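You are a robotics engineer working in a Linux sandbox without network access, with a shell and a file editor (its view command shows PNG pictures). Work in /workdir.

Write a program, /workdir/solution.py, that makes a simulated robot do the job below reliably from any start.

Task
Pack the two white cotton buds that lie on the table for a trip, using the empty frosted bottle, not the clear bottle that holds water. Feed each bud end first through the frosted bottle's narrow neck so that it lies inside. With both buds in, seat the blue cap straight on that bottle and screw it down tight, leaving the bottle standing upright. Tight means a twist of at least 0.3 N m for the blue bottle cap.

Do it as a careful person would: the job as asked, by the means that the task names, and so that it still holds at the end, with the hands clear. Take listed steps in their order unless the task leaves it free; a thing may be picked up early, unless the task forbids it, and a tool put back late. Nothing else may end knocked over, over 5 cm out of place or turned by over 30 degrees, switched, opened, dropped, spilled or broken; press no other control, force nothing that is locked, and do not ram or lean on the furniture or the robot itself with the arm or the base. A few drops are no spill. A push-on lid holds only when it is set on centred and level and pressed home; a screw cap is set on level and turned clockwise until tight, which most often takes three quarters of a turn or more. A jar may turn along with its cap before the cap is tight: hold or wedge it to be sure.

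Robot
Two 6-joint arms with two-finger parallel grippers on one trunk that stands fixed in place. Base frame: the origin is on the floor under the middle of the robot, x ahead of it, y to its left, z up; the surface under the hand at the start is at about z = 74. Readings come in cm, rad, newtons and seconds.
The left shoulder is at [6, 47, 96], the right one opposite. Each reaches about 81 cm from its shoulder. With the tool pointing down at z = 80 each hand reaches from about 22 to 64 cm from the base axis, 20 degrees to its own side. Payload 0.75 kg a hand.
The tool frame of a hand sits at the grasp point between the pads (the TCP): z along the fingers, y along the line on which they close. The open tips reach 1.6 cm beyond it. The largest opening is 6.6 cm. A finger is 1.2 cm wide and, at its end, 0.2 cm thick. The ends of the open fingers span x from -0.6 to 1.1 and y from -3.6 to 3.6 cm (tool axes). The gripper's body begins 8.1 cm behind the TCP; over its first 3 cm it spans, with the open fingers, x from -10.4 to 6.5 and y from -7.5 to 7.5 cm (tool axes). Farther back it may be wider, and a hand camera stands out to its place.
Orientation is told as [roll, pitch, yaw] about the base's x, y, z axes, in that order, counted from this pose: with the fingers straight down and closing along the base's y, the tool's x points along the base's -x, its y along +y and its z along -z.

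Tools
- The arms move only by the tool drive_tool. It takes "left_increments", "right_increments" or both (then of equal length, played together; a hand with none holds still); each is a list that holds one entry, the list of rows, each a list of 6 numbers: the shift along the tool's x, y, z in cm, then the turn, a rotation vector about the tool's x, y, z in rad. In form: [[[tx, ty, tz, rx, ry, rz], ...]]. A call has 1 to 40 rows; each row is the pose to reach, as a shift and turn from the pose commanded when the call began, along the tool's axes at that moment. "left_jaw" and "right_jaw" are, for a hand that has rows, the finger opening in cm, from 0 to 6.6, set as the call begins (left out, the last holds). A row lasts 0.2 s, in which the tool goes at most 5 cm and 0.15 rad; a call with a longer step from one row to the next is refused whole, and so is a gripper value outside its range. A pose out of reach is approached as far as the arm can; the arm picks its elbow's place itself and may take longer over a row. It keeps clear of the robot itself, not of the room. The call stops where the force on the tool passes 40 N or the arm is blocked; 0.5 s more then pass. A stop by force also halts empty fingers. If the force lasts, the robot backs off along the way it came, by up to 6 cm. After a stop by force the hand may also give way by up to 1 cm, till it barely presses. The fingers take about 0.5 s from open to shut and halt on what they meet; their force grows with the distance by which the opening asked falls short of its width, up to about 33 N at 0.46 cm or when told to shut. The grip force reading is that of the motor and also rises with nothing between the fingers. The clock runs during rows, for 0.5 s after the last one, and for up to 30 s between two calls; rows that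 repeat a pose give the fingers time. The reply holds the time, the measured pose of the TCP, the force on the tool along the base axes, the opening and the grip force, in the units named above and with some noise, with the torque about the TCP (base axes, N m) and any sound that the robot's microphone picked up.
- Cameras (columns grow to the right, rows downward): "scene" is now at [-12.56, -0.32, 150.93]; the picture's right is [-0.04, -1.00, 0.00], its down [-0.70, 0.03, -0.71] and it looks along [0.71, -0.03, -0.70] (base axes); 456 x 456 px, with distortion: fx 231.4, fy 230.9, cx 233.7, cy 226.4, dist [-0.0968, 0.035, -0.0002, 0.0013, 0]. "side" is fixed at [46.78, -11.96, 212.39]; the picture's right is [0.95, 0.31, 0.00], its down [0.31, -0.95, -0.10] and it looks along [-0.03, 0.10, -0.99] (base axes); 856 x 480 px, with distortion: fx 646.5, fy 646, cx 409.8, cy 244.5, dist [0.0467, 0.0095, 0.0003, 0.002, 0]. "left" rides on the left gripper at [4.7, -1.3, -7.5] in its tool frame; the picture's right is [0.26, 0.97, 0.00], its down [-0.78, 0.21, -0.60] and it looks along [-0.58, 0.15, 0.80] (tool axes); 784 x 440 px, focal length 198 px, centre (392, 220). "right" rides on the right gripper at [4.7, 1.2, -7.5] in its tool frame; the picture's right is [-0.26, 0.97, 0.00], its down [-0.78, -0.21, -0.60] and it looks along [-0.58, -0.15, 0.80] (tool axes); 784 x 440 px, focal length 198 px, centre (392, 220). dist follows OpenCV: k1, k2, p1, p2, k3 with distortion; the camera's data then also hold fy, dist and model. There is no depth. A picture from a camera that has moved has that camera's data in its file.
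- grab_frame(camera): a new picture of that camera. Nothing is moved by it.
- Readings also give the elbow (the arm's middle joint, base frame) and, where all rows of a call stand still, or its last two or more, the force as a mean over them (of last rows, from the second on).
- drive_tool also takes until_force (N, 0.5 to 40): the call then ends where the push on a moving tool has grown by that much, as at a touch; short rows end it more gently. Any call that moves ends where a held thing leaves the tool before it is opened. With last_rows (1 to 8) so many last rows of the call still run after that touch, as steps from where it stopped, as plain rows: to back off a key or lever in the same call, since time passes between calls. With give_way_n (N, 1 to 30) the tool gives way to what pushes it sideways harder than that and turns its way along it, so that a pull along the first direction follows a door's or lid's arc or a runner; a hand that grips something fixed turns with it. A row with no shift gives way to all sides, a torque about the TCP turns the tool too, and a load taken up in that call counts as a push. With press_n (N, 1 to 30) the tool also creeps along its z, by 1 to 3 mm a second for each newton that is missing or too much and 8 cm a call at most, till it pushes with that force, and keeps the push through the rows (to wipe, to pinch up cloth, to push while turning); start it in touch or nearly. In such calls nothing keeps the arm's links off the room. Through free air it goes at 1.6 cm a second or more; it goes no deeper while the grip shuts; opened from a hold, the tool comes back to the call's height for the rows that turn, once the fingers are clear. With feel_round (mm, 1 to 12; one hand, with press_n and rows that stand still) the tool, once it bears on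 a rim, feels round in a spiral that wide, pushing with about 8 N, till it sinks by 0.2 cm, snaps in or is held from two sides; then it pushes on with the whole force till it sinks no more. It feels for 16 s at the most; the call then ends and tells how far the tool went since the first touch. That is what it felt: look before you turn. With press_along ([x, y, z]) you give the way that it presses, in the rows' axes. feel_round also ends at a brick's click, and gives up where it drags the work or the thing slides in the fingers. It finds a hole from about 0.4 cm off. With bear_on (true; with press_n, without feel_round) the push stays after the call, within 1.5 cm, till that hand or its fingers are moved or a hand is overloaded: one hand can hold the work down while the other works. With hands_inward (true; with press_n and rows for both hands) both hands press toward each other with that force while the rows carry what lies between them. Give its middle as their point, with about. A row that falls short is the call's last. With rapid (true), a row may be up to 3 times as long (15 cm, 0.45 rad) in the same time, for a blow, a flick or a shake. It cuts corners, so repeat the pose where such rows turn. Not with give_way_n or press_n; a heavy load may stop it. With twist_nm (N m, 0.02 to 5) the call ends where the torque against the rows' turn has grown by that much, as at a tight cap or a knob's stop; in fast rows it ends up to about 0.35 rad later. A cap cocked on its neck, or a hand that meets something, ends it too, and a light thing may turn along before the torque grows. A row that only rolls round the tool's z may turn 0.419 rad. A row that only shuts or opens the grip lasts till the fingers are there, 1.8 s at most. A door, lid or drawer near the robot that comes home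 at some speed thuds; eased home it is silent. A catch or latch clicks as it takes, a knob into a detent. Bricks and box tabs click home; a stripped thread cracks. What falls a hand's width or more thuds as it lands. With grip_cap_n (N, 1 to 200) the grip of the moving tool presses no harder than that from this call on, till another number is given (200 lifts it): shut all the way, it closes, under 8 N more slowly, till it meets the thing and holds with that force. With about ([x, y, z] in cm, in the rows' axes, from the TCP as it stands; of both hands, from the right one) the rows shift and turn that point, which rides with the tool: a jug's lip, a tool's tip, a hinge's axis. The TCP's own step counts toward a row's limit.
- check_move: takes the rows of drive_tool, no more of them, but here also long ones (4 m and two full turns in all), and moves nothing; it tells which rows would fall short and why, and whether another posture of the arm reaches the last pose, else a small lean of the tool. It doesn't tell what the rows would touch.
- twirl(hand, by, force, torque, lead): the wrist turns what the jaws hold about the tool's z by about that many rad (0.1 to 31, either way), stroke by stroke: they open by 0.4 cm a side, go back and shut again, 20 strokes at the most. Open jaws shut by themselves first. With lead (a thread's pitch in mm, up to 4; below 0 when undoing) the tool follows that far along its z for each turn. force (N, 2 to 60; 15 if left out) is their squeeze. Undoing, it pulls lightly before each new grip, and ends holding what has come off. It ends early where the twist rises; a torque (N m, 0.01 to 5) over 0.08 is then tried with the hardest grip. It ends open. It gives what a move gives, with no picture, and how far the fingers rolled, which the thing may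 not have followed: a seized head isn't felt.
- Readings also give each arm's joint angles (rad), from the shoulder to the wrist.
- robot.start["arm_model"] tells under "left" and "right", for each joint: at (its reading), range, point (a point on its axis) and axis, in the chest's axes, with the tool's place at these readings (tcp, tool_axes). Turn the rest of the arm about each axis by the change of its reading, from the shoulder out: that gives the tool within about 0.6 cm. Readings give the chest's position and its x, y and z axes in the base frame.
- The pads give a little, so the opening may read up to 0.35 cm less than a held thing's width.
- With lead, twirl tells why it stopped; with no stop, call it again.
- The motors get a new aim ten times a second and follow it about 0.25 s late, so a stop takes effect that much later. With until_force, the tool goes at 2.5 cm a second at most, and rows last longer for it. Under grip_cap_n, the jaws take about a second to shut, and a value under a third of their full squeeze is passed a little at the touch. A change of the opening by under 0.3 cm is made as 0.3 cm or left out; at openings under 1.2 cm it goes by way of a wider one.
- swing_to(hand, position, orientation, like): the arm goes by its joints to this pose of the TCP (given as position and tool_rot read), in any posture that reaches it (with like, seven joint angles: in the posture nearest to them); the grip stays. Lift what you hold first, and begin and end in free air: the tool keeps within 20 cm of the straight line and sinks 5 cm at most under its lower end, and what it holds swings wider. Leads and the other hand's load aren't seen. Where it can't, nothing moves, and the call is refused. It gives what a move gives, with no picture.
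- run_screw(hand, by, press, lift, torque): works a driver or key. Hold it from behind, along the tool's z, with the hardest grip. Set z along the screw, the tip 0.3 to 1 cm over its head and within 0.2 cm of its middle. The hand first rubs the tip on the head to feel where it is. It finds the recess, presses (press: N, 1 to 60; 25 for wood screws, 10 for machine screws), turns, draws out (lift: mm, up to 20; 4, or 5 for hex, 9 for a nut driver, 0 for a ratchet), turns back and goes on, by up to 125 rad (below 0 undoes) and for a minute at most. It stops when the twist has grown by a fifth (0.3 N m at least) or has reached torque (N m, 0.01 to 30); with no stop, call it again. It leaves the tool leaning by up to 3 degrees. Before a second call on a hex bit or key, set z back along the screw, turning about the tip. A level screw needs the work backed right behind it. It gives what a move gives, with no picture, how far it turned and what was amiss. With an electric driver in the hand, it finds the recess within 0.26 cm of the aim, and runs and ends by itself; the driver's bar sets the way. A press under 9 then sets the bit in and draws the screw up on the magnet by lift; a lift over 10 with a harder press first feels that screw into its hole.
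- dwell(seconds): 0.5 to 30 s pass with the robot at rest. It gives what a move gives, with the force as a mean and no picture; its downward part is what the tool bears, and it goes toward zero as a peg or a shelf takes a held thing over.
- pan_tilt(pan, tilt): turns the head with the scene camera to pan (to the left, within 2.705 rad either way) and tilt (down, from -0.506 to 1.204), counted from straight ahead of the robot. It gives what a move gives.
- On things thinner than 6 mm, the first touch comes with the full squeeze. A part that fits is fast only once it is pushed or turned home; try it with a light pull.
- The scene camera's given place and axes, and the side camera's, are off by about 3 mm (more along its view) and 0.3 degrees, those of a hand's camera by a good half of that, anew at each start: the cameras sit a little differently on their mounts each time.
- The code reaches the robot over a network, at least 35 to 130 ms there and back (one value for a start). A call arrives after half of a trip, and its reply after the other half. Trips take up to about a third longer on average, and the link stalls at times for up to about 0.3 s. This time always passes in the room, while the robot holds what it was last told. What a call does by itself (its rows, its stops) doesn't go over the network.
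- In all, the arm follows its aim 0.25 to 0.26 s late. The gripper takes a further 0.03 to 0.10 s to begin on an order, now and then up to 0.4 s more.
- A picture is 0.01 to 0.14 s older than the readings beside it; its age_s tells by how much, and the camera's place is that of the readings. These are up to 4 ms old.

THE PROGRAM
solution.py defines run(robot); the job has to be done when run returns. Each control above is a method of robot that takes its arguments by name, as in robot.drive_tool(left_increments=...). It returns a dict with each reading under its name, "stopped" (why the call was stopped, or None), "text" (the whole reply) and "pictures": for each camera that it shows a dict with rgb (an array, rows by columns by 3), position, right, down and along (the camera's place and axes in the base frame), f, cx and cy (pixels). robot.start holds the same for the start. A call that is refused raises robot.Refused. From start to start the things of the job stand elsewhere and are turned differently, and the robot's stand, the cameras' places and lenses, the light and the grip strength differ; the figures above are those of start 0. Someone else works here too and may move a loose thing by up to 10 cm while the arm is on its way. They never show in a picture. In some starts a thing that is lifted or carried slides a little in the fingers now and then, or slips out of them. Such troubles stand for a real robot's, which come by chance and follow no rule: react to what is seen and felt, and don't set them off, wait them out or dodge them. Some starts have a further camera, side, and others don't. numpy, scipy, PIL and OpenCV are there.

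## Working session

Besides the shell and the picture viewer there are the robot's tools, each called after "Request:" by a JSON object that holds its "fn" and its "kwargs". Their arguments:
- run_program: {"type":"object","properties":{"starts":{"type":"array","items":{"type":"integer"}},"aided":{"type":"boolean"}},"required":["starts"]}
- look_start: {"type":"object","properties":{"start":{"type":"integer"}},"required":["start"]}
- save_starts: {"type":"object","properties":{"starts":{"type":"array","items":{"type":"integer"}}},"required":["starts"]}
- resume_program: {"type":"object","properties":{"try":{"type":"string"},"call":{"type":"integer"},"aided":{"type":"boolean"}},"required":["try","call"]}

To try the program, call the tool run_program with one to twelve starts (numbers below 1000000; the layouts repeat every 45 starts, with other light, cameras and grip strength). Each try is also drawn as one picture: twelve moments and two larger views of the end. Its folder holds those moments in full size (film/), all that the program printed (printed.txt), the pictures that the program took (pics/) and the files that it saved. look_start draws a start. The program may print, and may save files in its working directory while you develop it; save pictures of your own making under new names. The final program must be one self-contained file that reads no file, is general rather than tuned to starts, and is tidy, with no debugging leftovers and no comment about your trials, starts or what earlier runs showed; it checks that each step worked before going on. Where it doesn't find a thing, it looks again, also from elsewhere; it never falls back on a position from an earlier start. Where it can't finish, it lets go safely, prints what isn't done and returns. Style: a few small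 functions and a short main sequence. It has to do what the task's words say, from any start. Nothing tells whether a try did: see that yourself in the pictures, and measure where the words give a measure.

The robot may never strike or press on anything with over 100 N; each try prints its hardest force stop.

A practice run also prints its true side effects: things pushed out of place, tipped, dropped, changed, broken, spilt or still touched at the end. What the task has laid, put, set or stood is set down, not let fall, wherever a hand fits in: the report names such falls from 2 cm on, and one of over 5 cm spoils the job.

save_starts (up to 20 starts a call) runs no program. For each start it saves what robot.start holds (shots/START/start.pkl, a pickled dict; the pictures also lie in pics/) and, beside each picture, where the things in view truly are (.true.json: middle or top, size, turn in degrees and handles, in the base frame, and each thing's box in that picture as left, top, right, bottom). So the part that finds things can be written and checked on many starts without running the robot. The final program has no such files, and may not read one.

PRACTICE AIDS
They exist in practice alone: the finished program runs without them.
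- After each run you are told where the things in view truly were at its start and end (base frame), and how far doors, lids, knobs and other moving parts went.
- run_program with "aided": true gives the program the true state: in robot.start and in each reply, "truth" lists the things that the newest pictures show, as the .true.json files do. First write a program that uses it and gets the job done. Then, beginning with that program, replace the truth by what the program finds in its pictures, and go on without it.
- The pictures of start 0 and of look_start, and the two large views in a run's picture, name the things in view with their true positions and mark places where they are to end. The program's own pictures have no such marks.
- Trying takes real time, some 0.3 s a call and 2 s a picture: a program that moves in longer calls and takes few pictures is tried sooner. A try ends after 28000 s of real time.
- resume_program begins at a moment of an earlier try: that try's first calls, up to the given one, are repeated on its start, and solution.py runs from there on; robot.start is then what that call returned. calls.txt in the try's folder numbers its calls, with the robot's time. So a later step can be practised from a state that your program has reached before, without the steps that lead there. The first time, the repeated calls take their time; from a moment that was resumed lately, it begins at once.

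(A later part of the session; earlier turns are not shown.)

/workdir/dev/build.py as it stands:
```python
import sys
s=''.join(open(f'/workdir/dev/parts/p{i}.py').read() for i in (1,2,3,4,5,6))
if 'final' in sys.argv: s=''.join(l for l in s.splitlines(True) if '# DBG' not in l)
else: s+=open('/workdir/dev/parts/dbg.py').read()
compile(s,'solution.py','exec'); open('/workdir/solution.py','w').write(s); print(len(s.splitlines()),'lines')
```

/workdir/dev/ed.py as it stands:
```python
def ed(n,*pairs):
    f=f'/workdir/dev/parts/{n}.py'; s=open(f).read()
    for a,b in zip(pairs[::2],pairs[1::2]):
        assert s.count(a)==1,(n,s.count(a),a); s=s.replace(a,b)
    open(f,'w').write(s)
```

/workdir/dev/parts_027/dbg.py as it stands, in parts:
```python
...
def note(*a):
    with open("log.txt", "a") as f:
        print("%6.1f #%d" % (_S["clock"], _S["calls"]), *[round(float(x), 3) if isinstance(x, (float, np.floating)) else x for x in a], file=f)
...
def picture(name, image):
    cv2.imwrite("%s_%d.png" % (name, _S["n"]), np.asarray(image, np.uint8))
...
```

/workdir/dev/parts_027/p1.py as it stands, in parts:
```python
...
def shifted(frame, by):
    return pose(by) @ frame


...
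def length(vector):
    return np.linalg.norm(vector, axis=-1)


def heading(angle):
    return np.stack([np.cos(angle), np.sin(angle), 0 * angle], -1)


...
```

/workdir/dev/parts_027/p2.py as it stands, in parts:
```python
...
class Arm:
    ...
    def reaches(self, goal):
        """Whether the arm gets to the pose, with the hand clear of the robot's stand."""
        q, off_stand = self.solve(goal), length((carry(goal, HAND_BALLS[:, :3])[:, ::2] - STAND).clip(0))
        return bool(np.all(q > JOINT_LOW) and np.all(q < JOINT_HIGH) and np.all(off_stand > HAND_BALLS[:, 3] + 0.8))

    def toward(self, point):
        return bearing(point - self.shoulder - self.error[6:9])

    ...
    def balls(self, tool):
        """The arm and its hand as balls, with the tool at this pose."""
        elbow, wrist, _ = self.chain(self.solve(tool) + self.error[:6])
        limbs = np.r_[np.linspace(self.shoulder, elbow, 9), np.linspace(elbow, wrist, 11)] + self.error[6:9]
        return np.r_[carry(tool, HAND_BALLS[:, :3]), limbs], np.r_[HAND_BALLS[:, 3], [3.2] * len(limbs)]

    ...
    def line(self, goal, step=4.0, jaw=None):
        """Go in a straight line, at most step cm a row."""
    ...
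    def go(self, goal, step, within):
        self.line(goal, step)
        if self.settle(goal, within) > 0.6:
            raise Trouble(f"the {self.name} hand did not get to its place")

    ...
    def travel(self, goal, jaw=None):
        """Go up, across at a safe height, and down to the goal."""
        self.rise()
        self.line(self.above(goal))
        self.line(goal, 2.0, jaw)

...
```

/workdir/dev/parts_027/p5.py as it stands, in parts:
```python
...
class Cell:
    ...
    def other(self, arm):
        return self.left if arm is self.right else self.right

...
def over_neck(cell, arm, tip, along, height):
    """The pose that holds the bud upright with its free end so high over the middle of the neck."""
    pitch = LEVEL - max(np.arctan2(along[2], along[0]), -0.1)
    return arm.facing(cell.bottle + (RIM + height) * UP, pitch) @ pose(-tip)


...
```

```bash
cd /workdir/dev && cat > /tmp/e.py <<'E'
from ed import ed
ed('p5',
'''    def park(self):
        for arm in self.arms:
            arm.park()
''',
'''    def between(self, arm, tool, others):
        """The least room between an arm at this pose and the other arm at any of those."""
        middles, radii = arm.balls(tool)
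        return min(((length(middles[:, None] - m) - radii[:, None] - r).min()
                    for m, r in map(self.other(arm).balls, others)), default=np.inf)

    def park(self):
        for arm in self.arms:
            arm.park()
''',
'''def watch_bottle(cell, arm):
    """Bring a hand's camera near the bottle and measure where it stands; gives the picture."""
''',
'''def watch_bottle(cell, arm, others=()):
    """Measure the bottle's place with a hand's camera, clear of these poses of the other hand; gives the picture."""
''',
'''        arm.line(next(filter(arm.reaches, spots), spots[-1]))
''',
'''        arm.line(next((s for s in spots if arm.reaches(s) and cell.between(arm, s, others) > 3.5), spots[-1]))
''',
'''    watcher = cell.other(arm)
    arm.travel(shifted(over_neck(cell, arm, tip, along, 3.0), -6 * heading(arm.toward(cell.bottle))))
    before = watch_bottle(cell, watcher)
    for _ in range(4):
        arm.go(''',
'''    watcher, before = cell.other(arm), None
    for _ in range(4):
        feed = [over_neck(cell, arm, tip, along, height) for height in (3.0, 0.0, -3.5)]
        note("room", cell.between(watcher, watcher.pose, feed), np.arctan2(along[2], along[0]))  # DBG
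        if before is None or cell.between(watcher, watcher.pose, feed) < 2:
            watcher.park()
            arm.travel(shifted(feed[0], -6 * heading(arm.toward(cell.bottle))))
            before = watch_bottle(cell, watcher, feed)
        arm.go(''')
E
PYTHONPATH=.:$PYTHONPATH python /tmp/e.py && python build.py && cd /workdir && python -c "import solution; print('ok')"; grep -h 'hover' runs/02[1-5]_*/log.txt -H | awk '{print}' | python -c "
import sys,re
for l in sys.stdin:
    v=re.findall(r'\[(.*?)\]',l)
    z=float(v[1].split()[2])
    if z>-0.9 and float(v[0].split()[2])<75.6: print(l.split('/')[1], l.split('hover')[1].split()[0], round(z,2), end=' | ')
"
```

```text
1462 lines
ok
021_start118 left -0.83 | 021_start90 left -0.88 | 021_start90 left -0.88 | 021_start90 left -0.88 | 021_start93 right -0.88 | 022_start93 right -0.88 | 023_start181 left -0.83 | 023_start181 left -0.83 | 023_start181 left -0.76 | 023_start181 left -0.76 | 023_start181 left -0.76 | 023_start181 left -0.76 | 023_start181 left -0.76 | 024_start205 left -0.83 | 
```

Request:
{"fn": "run_program", "kwargs": {"starts": [315,181,205,118,90,93,360,361,385,388,363,405], "aided": true}}

```text
start 315: the program ran to its end; ended at 477 s after 278 calls; force stops 0; side effects: none; picture: runs/028_start315/film.png
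truly, at the start (base frame, cm): cotton bud middle [48.7, -3.8, 74.2], turned 92.0 degrees; frosted bottle middle [62.5, -16.5, 82.1], turned -78.0 degrees; cotton bud middle [53.5, 16.1, 74.2], turned 40.0 degrees; blue bottle cap middle [50.8, -18.0, 74.8], turned -180.0 degrees
truly, at the end (base frame, cm): cotton bud middle [61.9, -17.7, 77.2], turned -10.0 degrees; frosted bottle middle [62.0, -17.1, 82.1], turned -55.0 degrees; cotton bud middle [63.0, -17.4, 77.8], turned 173.0 degrees; battery middle [50.5, -56.0, 74.5], turned 90.0 degrees; battery middle [53.0, -56.0, 74.5], turned -100.0 degrees; used battery box middle [48.0, -65.5, 76.2], turned -180.0 degrees
truly, parts that move: wipe pack lid turns from 0 (shut) to 150 (open) degrees: -0 at the start, -0 to -0 on the way, -0 at the end
Both buds are in the bottle and the cap is tight.

start 181: the program ran to its end; ended at 619 s after 355 calls; force stops 0; side effects: none; picture: runs/028_start181/film.png
truly, at the start (base frame, cm): cotton bud middle [54.5, -0.5, 74.2], turned 122.0 degrees; frosted bottle middle [49.0, -9.7, 82.1], turned -31.0 degrees; cotton bud middle [58.2, 8.7, 74.2], turned -145.0 degrees; blue bottle cap middle [53.4, -18.0, 74.8], turned -180.0 degrees
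truly, at the end (base frame, cm): cotton bud middle [50.2, -11.2, 77.9], turned 56.0 degrees; frosted bottle middle [49.0, -11.7, 82.1], turned -19.0 degrees; cotton bud middle [49.4, -12.9, 77.9], turned -69.0 degrees; battery middle [50.5, -56.0, 74.5], turned 90.0 degrees; battery middle [53.0, -56.0, 74.5], turned -100.0 degrees; used battery box middle [48.0, -65.5, 76.2], turned -180.0 degrees; blue bottle cap middle [49.0, -11.7, 89.9], turned 61.0 degrees
truly, parts that move: wipe pack lid turns from 0 (shut) to 150 (open) degrees: -0 at the start, -0 to -0 on the way, -0 at the end
the bud could not be brought over the neck
the fingers did not shut on the bud
Both buds are in the bottle and the cap is tight.

start 205: the program ran to its end; ended at 923 s after 549 calls; force stops 0; side effects: none; picture: runs/028_start205/film.png
truly, at the start (base frame, cm): cotton bud middle [61.1, 10.1, 74.2], turned 114.0 degrees; frosted bottle middle [61.0, -10.7, 82.1], turned 139.0 degrees; cotton bud middle [51.6, 21.8, 74.2], turned -72.0 degrees; blue bottle cap middle [53.5, -13.0, 74.8], turned 180.0 degrees
truly, at the end (base frame, cm): cotton bud middle [61.9, 9.7, 74.2], turned 125.0 degrees; frosted bottle middle [61.4, -10.4, 82.1], turned 139.0 degrees; cotton bud middle [60.4, -11.5, 78.0], turned -138.0 degrees; used battery box middle [48.0, -60.5, 76.2], turned 180.0 degrees; battery middle [50.5, -51.0, 74.5], turned 90.0 degrees; battery middle [53.0, -51.0, 74.5], turned -100.0 degrees
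truly, parts that move: wipe pack lid turns from 0 (shut) to 150 (open) degrees: -0 at the start, -0 to -0 on the way, -0 at the end
the bud could not be brought over the neck
the bud is not seen in the fingers
the thing to pick is not where it was seen
the thing to pick is not where it was seen
a cotton bud was not found
the bud could not be brought over the neck
the bud could not be brought over the neck
the thing to pick is not where it was seen
the thing to pick is not where it was seen
a cotton bud was not found
Not done: packing the second bud, checking that no bud is left out, screwing the cap on

start 118: the program ran to its end; ended at 499 s after 286 calls; force stops 0; side effects: none; picture: runs/028_start118/film.png
truly, at the start (base frame, cm): cotton bud middle [44.3, -6.0, 74.2], turned 89.0 degrees; frosted bottle middle [37.2, -10.9, 82.1], turned -138.0 degrees; cotton bud middle [27.0, 1.2, 74.2], turned -170.0 degrees; blue bottle cap middle [35.0, -30.4, 74.8], turned 180.0 degrees; battery middle [50.5, -51.0, 74.5], turned 90.0 degrees; battery middle [53.0, -51.0, 74.5], turned -100.0 degrees
truly, at the end (base frame, cm): cotton bud middle [37.4, -10.0, 77.2], turned -140.0 degrees; frosted bottle middle [37.1, -9.7, 82.1], turned -131.0 degrees; cotton bud middle [37.3, -10.9, 77.9], turned 119.0 degrees; battery middle [50.5, -51.0, 74.5], turned 90.0 degrees; used battery box middle [48.0, -60.5, 76.2], turned 180.0 degrees; battery middle [53.0, -51.0, 74.5], turned -100.0 degrees; blue bottle cap middle [37.1, -9.7, 89.9], turned 71.0 degrees
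truly, parts that move: wipe pack lid turns from 0 (shut) to 150 (open) degrees: -0 at the start, -0 to -0 on the way, -0 at the end
the bottle is not seen under the hand
Both buds are in the bottle and the cap is tight.

start 90: the program ran to its end; ended at 478 s after 270 calls; force stops 0; side effects: none; picture: runs/028_start90/film.png
truly, at the start (base frame, cm): cotton bud middle [48.7, -3.8, 74.2], turned 92.0 degrees; frosted bottle middle [62.5, -16.5, 82.1], turned -78.0 degrees; cotton bud middle [53.5, 16.1, 74.2], turned 40.0 degrees; blue bottle cap middle [50.8, -18.0, 74.8], turned -180.0 degrees
truly, at the end (base frame, cm): cotton bud middle [61.8, -17.0, 77.2], turned -113.0 degrees; frosted bottle middle [61.9, -17.0, 82.1], turned -55.0 degrees; cotton bud middle [62.7, -17.2, 77.7], turned -167.0 degrees; battery middle [50.5, -56.0, 74.5], turned 90.0 degrees; battery middle [53.0, -56.0, 74.5], turned -100.0 degrees; used battery box middle [48.0, -65.5, 76.2], turned -180.0 degrees
truly, parts that move: wipe pack lid turns from 0 (shut) to 150 (open) degrees: -0 at the start, -0 to -0 on the way, -0 at the end
Both buds are in the bottle and the cap is tight.

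start 93: the program ran to its end; ended at 488 s after 340 calls; force stops 0; side effects: none; picture: runs/028_start93/film.png
truly, at the start (base frame, cm): cotton bud middle [45.0, -4.3, 74.2], turned 40.0 degrees; frosted bottle middle [55.9, -2.8, 82.1], turned 80.0 degrees; cotton bud middle [31.8, 18.3, 74.2], turned 93.0 degrees; blue bottle cap middle [40.0, -14.3, 74.8], turned -180.0 degrees
truly, at the end (base frame, cm): cotton bud middle [54.9, -1.6, 78.0], turned -50.0 degrees; frosted bottle middle [55.6, -2.8, 82.1], turned 82.0 degrees; cotton bud middle [56.9, -3.1, 77.9], turned 179.0 degrees; used battery box middle [53.0, -55.5, 76.2], turned -180.0 degrees; battery middle [55.5, -46.0, 74.5], turned 90.0 degrees; battery middle [58.0, -46.0, 74.5], turned -100.0 degrees
truly, parts that move: wipe pack lid turns from 0 (shut) to 150 (open) degrees: -0 at the start, -0 to -0 on the way, -0 at the end
the thing to pick is not where it was seen
no hand gets at the thing to pick
no hand gets at the thing to pick
no hand gets at the thing to pick
no hand gets at the thing to pick
no hand gets at the thing to pick
no hand gets at the thing to pick
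no hand gets at the thing to pick
no hand gets at the thing to pick
no hand gets at the thing to pick
Not done: screwing the cap on

start 360: the program ran to its end; ended at 538 s after 304 calls; force stops 0; side effects: none; picture: runs/028_start360/film.png
truly, at the start (base frame, cm): cotton bud middle [48.7, -3.8, 74.2], turned 92.0 degrees; frosted bottle middle [62.5, -16.5, 82.1], turned -78.0 degrees; cotton bud middle [53.5, 16.1, 74.2], turned 40.0 degrees; blue bottle cap middle [50.8, -18.0, 74.8], turned 180.0 degrees
truly, at the end (base frame, cm): cotton bud middle [62.9, -16.6, 77.2], turned -171.0 degrees; frosted bottle middle [62.9, -16.8, 82.1], turned -104.0 degrees; cotton bud middle [62.9, -17.3, 77.2], turned -175.0 degrees; battery middle [50.5, -56.0, 74.5], turned 90.0 degrees; battery middle [53.0, -56.0, 74.5], turned -100.0 degrees; used battery box middle [48.0, -65.5, 76.2], turned 180.0 degrees
truly, parts that move: wipe pack lid turns from 0 (shut) to 150 (open) degrees: -0 at the start, -0 to -0 on the way, -0 at the end
the fingers did not shut on the bud
Both buds are in the bottle and the cap is tight.

start 361: the program ran to its end; ended at 521 s after 302 calls; force stops 0; side effects: none; picture: runs/028_start361/film.png
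truly, at the start (base frame, cm): cotton bud middle [54.5, -0.5, 74.2], turned 122.0 degrees; frosted bottle middle [49.0, -9.7, 82.1], turned -31.0 degrees; cotton bud middle [58.2, 8.7, 74.2], turned -145.0 degrees; blue bottle cap middle [53.4, -18.0, 74.8], turned -180.0 degrees
truly, at the end (base frame, cm): cotton bud middle [48.7, -11.2, 77.2], turned 70.0 degrees; frosted bottle middle [49.0, -11.3, 82.1], turned -18.0 degrees; cotton bud middle [48.9, -11.7, 77.2], turned 165.0 degrees; battery middle [50.5, -56.0, 74.5], turned 90.0 degrees; battery middle [53.0, -56.0, 74.5], turned -100.0 degrees; used battery box middle [48.0, -65.5, 76.2], turned -180.0 degrees; blue bottle cap middle [49.0, -11.3, 89.9], turned 64.0 degrees
truly, parts that move: wipe pack lid turns from 0 (shut) to 150 (open) degrees: -0 at the start, -0 to -0 on the way, -0 at the end
Both buds are in the bottle and the cap is tight.

start 385: the program ran to its end; ended at 651 s after 381 calls; force stops 0; side effects: none; picture: runs/028_start385/film.png
truly, at the start (base frame, cm): cotton bud middle [61.1, 10.1, 74.2], turned 114.0 degrees; frosted bottle middle [61.0, -10.7, 82.1], turned 139.0 degrees; cotton bud middle [51.6, 21.8, 74.2], turned -72.0 degrees; blue bottle cap middle [53.5, -13.0, 74.8], turned -180.0 degrees
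truly, at the end (base frame, cm): cotton bud middle [60.7, -11.0, 77.1], turned 55.0 degrees; frosted bottle middle [60.7, -11.0, 82.1], turned 145.0 degrees; cotton bud middle [60.7, -10.0, 77.8], turned 80.0 degrees; used battery box middle [48.0, -60.5, 76.2], turned -180.0 degrees; battery middle [50.5, -51.0, 74.5], turned 90.0 degrees; battery middle [53.0, -51.0, 74.5], turned -100.0 degrees
truly, parts that move: wipe pack lid turns from 0 (shut) to 150 (open) degrees: -0 at the start, -0 to -0 on the way, -0 at the end
the bud could not be brought over the neck
Both buds are in the bottle and the cap is tight.

start 388: the program ran to its end; ended at 366 s after 214 calls; force stops 0; side effects: none; picture: runs/028_start388/film.png
truly, at the start (base frame, cm): cotton bud middle [44.3, -6.0, 74.2], turned 89.0 degrees; frosted bottle middle [37.2, -10.9, 82.1], turned -138.0 degrees; cotton bud middle [27.0, 1.2, 74.2], turned -170.0 degrees; blue bottle cap middle [35.0, -30.4, 74.8], turned 180.0 degrees
truly, at the end (base frame, cm): cotton bud middle [37.3, -9.7, 77.9], turned 83.0 degrees; frosted bottle middle [36.9, -10.3, 82.1], turned -112.0 degrees; cotton bud middle [37.0, -9.0, 78.0], turned -109.0 degrees; used battery box middle [48.0, -60.5, 76.2], turned 180.0 degrees; battery middle [50.5, -51.0, 74.5], turned 90.0 degrees; battery middle [53.0, -51.0, 74.5], turned -100.0 degrees; blue bottle cap middle [36.9, -10.3, 89.9], turned 85.0 degrees
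truly, parts that move: wipe pack lid turns from 0 (shut) to 150 (open) degrees: -0 at the start, -0 to -0 on the way, -0 at the end
Both buds are in the bottle and the cap is tight.

start 363: the program ran to its end; ended at 582 s after 334 calls; force stops 0; side effects: none; picture: runs/028_start363/film.png
truly, at the start (base frame, cm): cotton bud middle [45.0, -4.3, 74.2], turned 40.0 degrees; frosted bottle middle [55.9, -2.8, 82.1], turned 80.0 degrees; cotton bud middle [31.8, 18.3, 74.2], turned 93.0 degrees; blue bottle cap middle [40.0, -14.3, 74.8], turned 180.0 degrees
truly, at the end (base frame, cm): cotton bud middle [56.1, -3.7, 77.8], turned 116.0 degrees; frosted bottle middle [55.6, -2.8, 82.1], turned 90.0 degrees; cotton bud middle [55.6, -2.8, 77.1], turned 177.0 degrees; used battery box middle [53.0, -55.5, 76.2], turned 180.0 degrees; battery middle [55.5, -46.0, 74.5], turned 90.0 degrees; battery middle [58.0, -46.0, 74.5], turned -100.0 degrees
truly, parts that move: wipe pack lid turns from 0 (shut) to 150 (open) degrees: -0 at the start, -0 to -0 on the way, -0 at the end
Both buds are in the bottle and the cap is tight.

start 405: the program ran to its end; ended at 522 s after 310 calls; force stops 0; side effects: none; picture: runs/028_start405/film.png
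truly, at the start (base frame, cm): cotton bud middle [48.7, -3.8, 74.2], turned 92.0 degrees; frosted bottle middle [62.5, -16.5, 82.1], turned -78.0 degrees; cotton bud middle [53.5, 16.1, 74.2], turned 40.0 degrees; blue bottle cap middle [50.8, -18.0, 74.8], turned -180.0 degrees
truly, at the end (base frame, cm): cotton bud middle [61.7, -17.2, 77.1], turned -45.0 degrees; frosted bottle middle [61.8, -17.2, 82.1], turned -75.0 degrees; cotton bud middle [62.3, -18.3, 77.9], turned 93.0 degrees; battery middle [50.5, -56.0, 74.5], turned 90.0 degrees; battery middle [53.0, -56.0, 74.5], turned -100.0 degrees; used battery box middle [48.0, -65.5, 76.2], turned -180.0 degrees
truly, parts that move: wipe pack lid turns from 0 (shut) to 150 (open) degrees: -0 at the start, -0 to -0 on the way, -0 at the end
the left arm fell short: stopped in row 8 (left hand): the held thing left the tool
Both buds are in the bottle and the cap is tight.
```

```bash
cd /workdir/dev && ./lg 028_start205 'STEP|TROUBLE|room|held\?|miss|view .*right|hover' 210 | sed -n 1,75p
```

```text
 50.6 #42 STEP pack_bud
 64.7 #49 view 018_right cap [53.5, -13.0, 74.8] y180.0 bud [61.1, 10.1] bud [51.6, 21.8] bottle [61.0, -10.7, 82.1] y139.0
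 117.5 #72 hover left 0.061 0.002 [52.36 20.51 75.6 ] [ 0. 0. -1.] [ 0.54 0.93 1.12 -0.04 1.13 -0.75]
 144.3 #90 held? 1.075 [0.] [0.11] 7.65 [5.78 0.06 1.37] [ 1. -0. -0.]
 144.3 #90 room 41.83 0.0
 158.9 #96 view 025_right cap [53.5, -13.0, 74.8] y180.0 bud [61.1, 10.1] bud [33.9, 0.4, 96.6] t90 bottle [37.5, -4.7, 82.1] y159.0
 165.7 #101 view 026_right cap [53.5, -13.0, 74.8] y180.0 bud [61.1, 10.1] bud [37.5, -4.8, 96.9] t90 bottle [37.5, -4.7, 82.1] y159.0
 165.7 #101 held? 0.78 [0.01] [-0.1] 5.35 [ 5.15 -0. 1.5 ] [1. 0. 0.04]
 165.7 #101 miss [ 0.14 -0.12 18.91] [ 0.02 -0.04 -1. ]
 170.7 #104 view 027_right cap [53.5, -13.0, 74.8] y180.0 bud [61.1, 10.1] bud [37.5, -5.1, 90.2] t90 bottle [37.5, -4.7, 82.1] y159.0
 173.9 #107 view 028_right cap [53.5, -13.0, 74.8] y180.0 bud [61.1, 10.1] bud [37.0, -6.1, 78.0] t82 bottle [37.5, -4.7, 82.1] y159.0
 184.8 #111 STEP pack_bud
 213.3 #130 hover left 0.132 0.004 [60.21 13.2 75.25] [ 0.23 -0.52 -0.83] [0.46 1.06 0.99 0.56 0.73 2.03]
 242.1 #149 held? 1.184 [-0.03] [-0.17] 5.25 [ 4.68 -0.27 4.43] [ 0.83 -0.02 0.56]
 242.1 #149 room 37.79 0.6
 259.6 #155 view 038_right cap [53.5, -13.0, 74.8] y180.0 bud [34.3, -0.2, 96.8] t91 bud [37.0, -6.1, 78.0] t82 bottle [37.5, -4.7, 82.1] y159.0
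 265.1 #159 view 039_right cap [53.5, -13.0, 74.8] y180.0 bud [37.6, -5.1, 96.5] t91 bud [37.0, -6.1, 78.0] t82 bottle [37.5, -4.7, 82.1] y159.0
 265.1 #159 held? 0.46 [-0.01] [-0.52] 4.45 [4.03 0. 4.91] [0.74 0. 0.67]
 265.1 #159 miss [ 0.39 -0.55 18.79] [ 0.07 -0.11 -0.99]
 265.1 #159 room 3.091 0.737
 269.6 #163 view 040_right cap [53.5, -13.0, 74.8] y180.0 bud [37.5, -4.9, 96.4] t85 bud [37.0, -6.1, 78.0] t82 bottle [37.5, -4.7, 82.1] y159.0
 269.6 #163 held? 0.455 [0.7] [-1.11] 2.85 [ 3.71 -0. 2.17] [ 1. -0. -0.06]
 269.6 #163 miss [-1.62 2.71 19.71] [-0.38 0.61 -0.7 ]
 269.6 #163 room 7.71 -0.06
 282.2 #172 view 041_right cap [53.5, -13.0, 74.8] y180.0 bud [37.4, -5.2, 97.0] t123 bud [37.0, -6.1, 78.0] t82 bottle [37.5, -4.7, 82.1] y159.0
 282.2 #172 held? 0.611 [-0.65] [-0.79] 4.8 [ 4.16 -0. 5.03] [ 0.78 -0. 0.62]
 282.2 #172 miss [ 1.24 -2.46 20.25] [ 0.35 -0.57 -0.75]
 282.2 #172 room 3.986 0.668
 287.9 #176 view 042_right cap [53.5, -13.0, 74.8] y180.0 bud [37.4, -4.8, 96.5] t88 bud [37.0, -6.1, 78.0] t82 bottle [37.5, -4.7, 82.1] y159.0
 287.9 #176 held? 0.666 [0.7] [-1.4] 4.35 [3.26 0. 2.38] [ 1. -0. -0.]
 287.9 #176 miss [-1.52 2.36 19.5 ] [-0.33 0.53 -0.78]
 287.9 #176 TROUBLE the bud could not be brought over the neck 
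 287.9 #176 STEP let_go
 314.3 #185 STEP pack_bud
 326.5 #191 hover left 0.098 0.02 [60.42 13.1 75.25] [ 0.23 -0.52 -0.83] [0.46 1.07 0.97 0.55 0.75 2.03]
 346.1 #204 held? 1.179 [-0.01] [-0.16] 5.15 [ 4.74 -0.21 4.48] [ 0.83 -0.02 0.56]
 346.1 #204 room 37.799 0.6
 363.7 #210 view 048_right cap [53.5, -13.0, 74.8] y180.0 bud [34.3, 0.2, 97.0] t89 bud [37.0, -6.1, 78.0] t82 bottle [37.5, -4.7, 82.1] y159.0
 370.5 #215 view 049_right cap [53.5, -13.0, 74.8] y180.0 bud [37.6, -5.1, 96.9] t90 bud [37.0, -6.1, 78.0] t82 bottle [37.5, -4.7, 82.1] y159.0
 370.5 #215 held? 0.45 [0.7] [-1.08] 3.0 [ 4.34 -0. 1.76] [ 0.99 0. -0.14]
 370.5 #215 miss [-1.46 2.44 19.82] [-0.35 0.57 -0.74]
 370.5 #215 room 7.23 -0.138
 377.4 #220 view 050_right cap [53.5, -13.0, 74.8] y180.0 bud [37.7, -5.3, 97.3] t122 bud [37.0, -6.1, 78.0] t82 bottle [37.5, -4.7, 82.1] y159.0
 377.4 #220 held? 0.748 [0.61] [-1.38] 4.15 [ 3.08 -0. 0.19] [ 0.7 0. -0.72]
 377.4 #220 miss [-1.61 2.74 19.41] [-0.34 0.55 -0.76]
 377.4 #220 room 5.902 -0.801
 386.5 #227 view 051_right cap [53.5, -13.0, 74.8] y180.0 bud [39.3, -8.0, 96.7] t122 bud [37.0, -6.1, 78.0] t82 bottle [37.5, -4.7, 82.1] y159.0
 386.5 #227 held? 0.056 [0.22] [0.18] 3.1 [ 2.92 -0. -4.11] [ 0.67 0. -0.74]
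 386.5 #227 TROUBLE the bud is not seen in the fingers 
 386.5 #227 STEP let_go
 414.9 #237 STEP pack_bud
 435.0 #255 view 058_right cap [53.5, -13.0, 74.8] y180.0 bud [61.5, 9.8] t60 bud [37.0, -6.1, 78.0] t82 bottle [37.5, -4.7, 82.1] y159.0
 445.5 #260 TROUBLE the thing to pick is not where it was seen 
 445.5 #260 STEP let_go
 454.0 #264 STEP pack_bud
 474.0 #282 view 066_right cap [53.5, -13.0, 74.8] y180.0 bud [61.5, 9.8] t60 bud [37.0, -6.1, 78.0] t82 bottle [37.5, -4.7, 82.1] y159.0
 485.9 #287 TROUBLE the thing to pick is not where it was seen 
 485.9 #287 STEP let_go
 494.9 #291 STEP pack_bud
 515.0 #309 view 074_right cap [53.5, -13.0, 74.8] y180.0 bud [61.5, 9.8] t60 bud [37.0, -6.1, 78.0] t82 bottle [37.5, -4.7, 82.1] y159.0
 518.2 #312 view 075_right cap [53.5, -13.0, 74.8] y180.0 bud [61.5, 9.8] t60 bud [37.0, -6.1, 78.0] t82 bottle [37.5, -4.7, 82.1] y159.0
 521.6 #315 view 076_right cap [53.5, -13.0, 74.8] y180.0 bud [61.5, 9.8] t60 bud [37.0, -6.1, 78.0] t82 bottle [37.5, -4.7, 82.1] y159.0
 526.1 #318 view 077_right cap [53.5, -13.0, 74.8] y180.0 bud [61.5, 9.8] t60 bud [37.0, -6.1, 78.0] t82 bottle [37.5, -4.7, 82.1] y159.0
 529.6 #319 TROUBLE a cotton bud was not found 
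 529.6 #319 STEP let_go
 532.7 #321 STEP pack_bud
 544.8 #327 hover left 0.144 0.025 [60.61 12.92 75.25] [ 0.23 -0.52 -0.83] [0.46 1.08 0.95 0.55 0.76 2.04]
 565.8 #340 held? 1.196 [-0.01] [-0.15] 5.25 [ 4.78 -0.21 4.51] [ 0.83 -0.02 0.56]
 565.8 #340 room 37.759 0.6
 583.3 #346 view 083_right cap [53.5, -13.0, 74.8] y180.0 bud [34.3, 0.0, 96.5] t91 bud [37.0, -6.1, 78.0] t82 bottle [37.5, -4.7, 82.1] y159.0
 590.1 #351 view 084_right cap [53.5, -13.0, 74.8] y180.0 bud [37.6, -5.2, 96.4] t91 bud [37.0, -6.1, 78.0] t82 bottle [37.5, -4.7, 82.1] y159.0
 590.1 #351 held? 0.523 [0.7] [-1.] 2.8 [3.8 0. 1.66] [ 0.98 -0. -0.18]
 590.1 #351 miss [-1.75 2.66 19.83] [-0.37 0.6 -0.71]
 590.1 #351 room 7.464 -0.176
 600.0 #358 view 085_right cap [53.5, -13.0, 74.8] y180.0 bud [38.0, -5.9, 97.1] t125 bud [37.0, -6.1, 78.0] t82 bottle [37.5, -4.7, 82.1] y159.0
```

```bash
cd /workdir/dev && sed -n '/STEP close_bottle/,$p' ../runs/028_start93/log.txt | sed -e 's/  */ /g' | cut -c1-200 | head -60
```

```text
 314.8 #186 STEP close_bottle
 314.8 #187 view 045_scene bud [34.3, -10.1, 78.1] t90 bud [35.5, -11.0, 77.9] t87 bottle [34.4, -10.4, 82.1] y93.0
 314.8 #187 bottle? [ 33.8 -10.4 74. ] [33.65 -9.94 74. ] 0.947 0.706
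 314.8 #188 view 046_scene bud [34.3, -10.1, 78.1] t90 bud [35.5, -11.0, 77.9] t87 bottle [34.4, -10.4, 82.1] y93.0
 314.8 #188 cap? [65. 1.6 74. ] [64.93 1.24 74. ] 1.0 -0.008
 314.8 #188 cap? [ 56. -44. 74.] [ 56.02 -45.52 74. ] 0.738 -0.192
 314.8 #188 cap? [ 58.4 -21.8 74. ] [ 60.12 -22.79 74. ] 0.508 -0.139
 318.2 #191 view 047_left bud [34.3, -10.1, 78.1] t90 bud [35.5, -11.0, 77.9] t87 bottle [34.4, -10.4, 82.1] y93.0
 318.2 #191 cap? [ 39.8 -14. 74. ] [ 39.52 -13.73 74. ] 0.631 -0.284
 318.2 #191 cap? [35. -9.2 74. ] [34.6 -9.82 74. ] 0.0 0.0
 318.2 #191 cap? [ 59. -21.8 74. ] [ 59.37 -22.51 74. ] 0.312 -0.102
 321.0 #194 view 048_left cap [40.0, -14.3, 74.8] y-180.0 bud [34.3, -10.1, 78.1] t90 bud [35.5, -11.0, 77.9] t87 bottle [34.4, -10.4, 82.1] y93.0
 321.0 #194 cap? [65. 1. 74.] [64.66 1.16 74. ] 1.0 -0.061
 321.0 #194 cap? [36.2 5.8 74. ] [38.92 4.76 74. ] 0.0 -1.054
 321.0 #194 cap? [35. 2.2 74. ] [37.84 0.05 74. ] 0.255 -1.07
 324.1 #197 view 049_left cap [40.0, -14.3, 74.8] y-180.0 bud [34.3, -10.1, 78.1] t90 bud [35.5, -11.0, 77.9] t87 bottle [34.4, -10.4, 82.1] y93.0
 324.1 #197 cap? [71. 38.2 74. ] [70.86 38.14 74. ] 0.476 0.081
 326.0 #199 view 050_scene bud [34.3, -10.1, 78.1] t90 bud [35.5, -11.0, 77.9] t87 bottle [34.4, -10.4, 82.1] y93.0
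 329.1 #200 line left [ 66.22 38.78 103. ] err [ 0.01 -0.06 -0.32] 0.005 q [0.14 0.47 1.16 0. 0.83 0.09]
 332.5 #201 line left [66.22 38.78 80.97] err [-0.16 -0.27 -0.08] 0.006 q [ 0.15 0.74 1.46 -0.02 0.25 0.11]
 333.6 #203 view 051_left bud [34.3, -10.1, 78.1] t90 bud [35.5, -11.0, 77.9] t87 bottle [34.4, -10.4, 82.1] y93.0
 333.6 #203 cap? [68.66 44.34 74. ] [68.48 44.68 74. ] 0.24 -0.487
 333.6 #203 cap? [65.06 35.94 74. ] [65.45 35.84 74. ] 0.198 -1.101
 333.6 #203 cap? [65.06 44.94 74. ] [65.16 44.65 74. ] 0.238 -1.39
 333.6 #203 cap? [70.86 38.14 74. ] [70.39 38.1 74. ] 0.185 -0.561
 333.6 #203 TROUBLE the thing to pick is not where it was seen 
 333.6 #203 STEP let_go
 340.2 #206 line left [ 65.97 38.59 103. ] err [-0.09 0.15 0.22] 0.004 q [0.14 0.46 1.16 0. 0.84 0.09]
 342.0 #207 STEP close_bottle
 342.0 #208 view 052_scene bud [34.3, -10.1, 78.1] t90 bud [35.5, -11.0, 77.9] t87 bottle [34.4, -10.4, 82.1] y93.0
 342.0 #208 bottle? [ 33.8 -10.4 74. ] [33.66 -9.95 74. ] 0.947 0.718
 342.0 #209 view 053_scene bud [34.3, -10.1, 78.1] t90 bud [35.5, -11.0, 77.9] t87 bottle [34.4, -10.4, 82.1] y93.0
 342.0 #209 cap? [65. 1.6 74. ] [64.92 1.24 74. ] 1.0 -0.006
 342.0 #209 cap? [ 56. -44. 74.] [ 56.02 -45.51 74. ] 0.73 -0.193
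 342.0 #209 cap? [ 58.4 -21.8 74. ] [ 60.13 -22.8 74. ] 0.517 -0.142
 344.8 #212 view 054_left bud [34.3, -10.1, 78.1] t90 bud [35.5, -11.0, 77.9] t87 bottle [34.4, -10.4, 82.1] y93.0
 344.8 #212 cap? [ 39.8 -13.4 74. ] [ 39.53 -13.78 74. ] 0.608 -0.329
 344.8 #212 cap? [35. -9.2 74. ] [34.61 -9.83 74. ] 0.0 0.0
 344.8 #212 cap? [53.6 4. 74. ] [54.64 3.83 74. ] 0.107 -0.895
 347.6 #215 view 055_left cap [40.0, -14.3, 74.8] y-180.0 bud [34.3, -10.1, 78.1] t90 bud [35.5, -11.0, 77.9] t87 bottle [34.4, -10.4, 82.1] y93.0
 347.6 #215 cap? [65.6 0.4 74. ] [64.64 1.17 74. ] 0.934 0.09
 349.4 #217 view 056_scene bud [34.3, -10.1, 78.1] t90 bud [35.5, -11.0, 77.9] t87 bottle [34.4, -10.4, 82.1] y93.0
 349.4 #217 TROUBLE no hand gets at the thing to pick 
 349.4 #217 STEP let_go
 352.7 #219 STEP close_bottle
 352.7 #220 view 057_scene bud [34.3, -10.1, 78.1] t90 bud [35.5, -11.0, 77.9] t87 bottle [34.4, -10.4, 82.1] y93.0
 352.7 #220 bottle? [ 33.8 -10.4 74. ] [33.65 -9.95 74. ] 0.947 0.708
 352.7 #221 view 058_scene bud [34.3, -10.1, 78.1] t90 bud [35.5, -11.0, 77.9] t87 bottle [34.4, -10.4, 82.1] y93.0
 352.7 #221 cap? [65. 1.6 74. ] [64.95 1.24 74. ] 1.0 -0.009
 352.7 #221 cap? [ 56. -44. 74.] [ 56.03 -45.51 74. ] 0.73 -0.188
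 352.7 #221 cap? [ 58.4 -21.8 74. ] [ 60.23 -22.88 74. ] 0.525 -0.137
 355.5 #224 view 059_left bud [34.3, -10.1, 78.1] t90 bud [35.5, -11.0, 77.9] t87 bottle [34.4, -10.4, 82.1] y93.0
 355.5 #224 cap? [ 39.8 -13.4 74. ] [ 39.54 -13.73 74. ] 0.608 -0.321
 355.5 #224 cap? [35. -9.2 74. ] [34.58 -9.83 74. ] 0.0 0.0
 355.5 #224 cap? [53.6 2.8 74. ] [54.58 2.85 74. ] 0.18 -0.909
 358.2 #227 view 060_left cap [40.0, -14.3, 74.8] y-180.0 bud [34.3, -10.1, 78.1] t90 bud [35.5, -11.0, 77.9] t87 bottle [34.4, -10.4, 82.1] y93.0
 358.2 #227 cap? [65.6 0.4 74. ] [64.63 1.21 74. ] 0.934 0.117
 360.1 #229 view 061_scene bud [34.3, -10.1, 78.1] t90 bud [35.5, -11.0, 77.9] t87 bottle [34.4, -10.4, 82.1] y93.0
 360.1 #229 TROUBLE no hand gets at the thing to pick 
 360.1 #229 STEP let_go
```

```bash
cd /workdir/dev && python sheet.py 028_start205 048:280,80,520,340,2 +049:280,80,520,340,2 +050:280,80,520,340,2 038:280,80,520,340,2 +039:280,80,520,340,2 +040:280,80,520,340,2 && cp /tmp/a.png /tmp/b.png && python sheet.py 028_start93 046:150,140,350,300,3.5 054 055 056:150,140,350,300,3.5; grep -n 'cap?\|place' ../runs/028_start93/log.txt | head -8 | cut -c1-200
```

```text
26:  50.7 #45 cap? [ 39.8 -14.   74. ] [ 39.78 -13.93  74.  ] 1.0 0.125
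34:  65.7 #49 place right [ 34. -10.  74.] 6.053 4.61 0.064
185: 314.8 #188 cap? [65.   1.6 74. ] [64.93  1.24 74.  ] 1.0 -0.008
186: 314.8 #188 cap? [ 56. -44.  74.] [ 56.02 -45.52  74.  ] 0.738 -0.192
187: 314.8 #188 cap? [ 58.4 -21.8  74. ] [ 60.12 -22.79  74.  ] 0.508 -0.139
189: 318.2 #191 cap? [ 39.8 -14.   74. ] [ 39.52 -13.73  74.  ] 0.631 -0.284
190: 318.2 #191 cap? [35.  -9.2 74. ] [34.6  -9.82 74.  ] 0.0 0.0
191: 318.2 #191 cap? [ 59.  -21.8  74. ] [ 59.37 -22.51  74.  ] 0.312 -0.102
```

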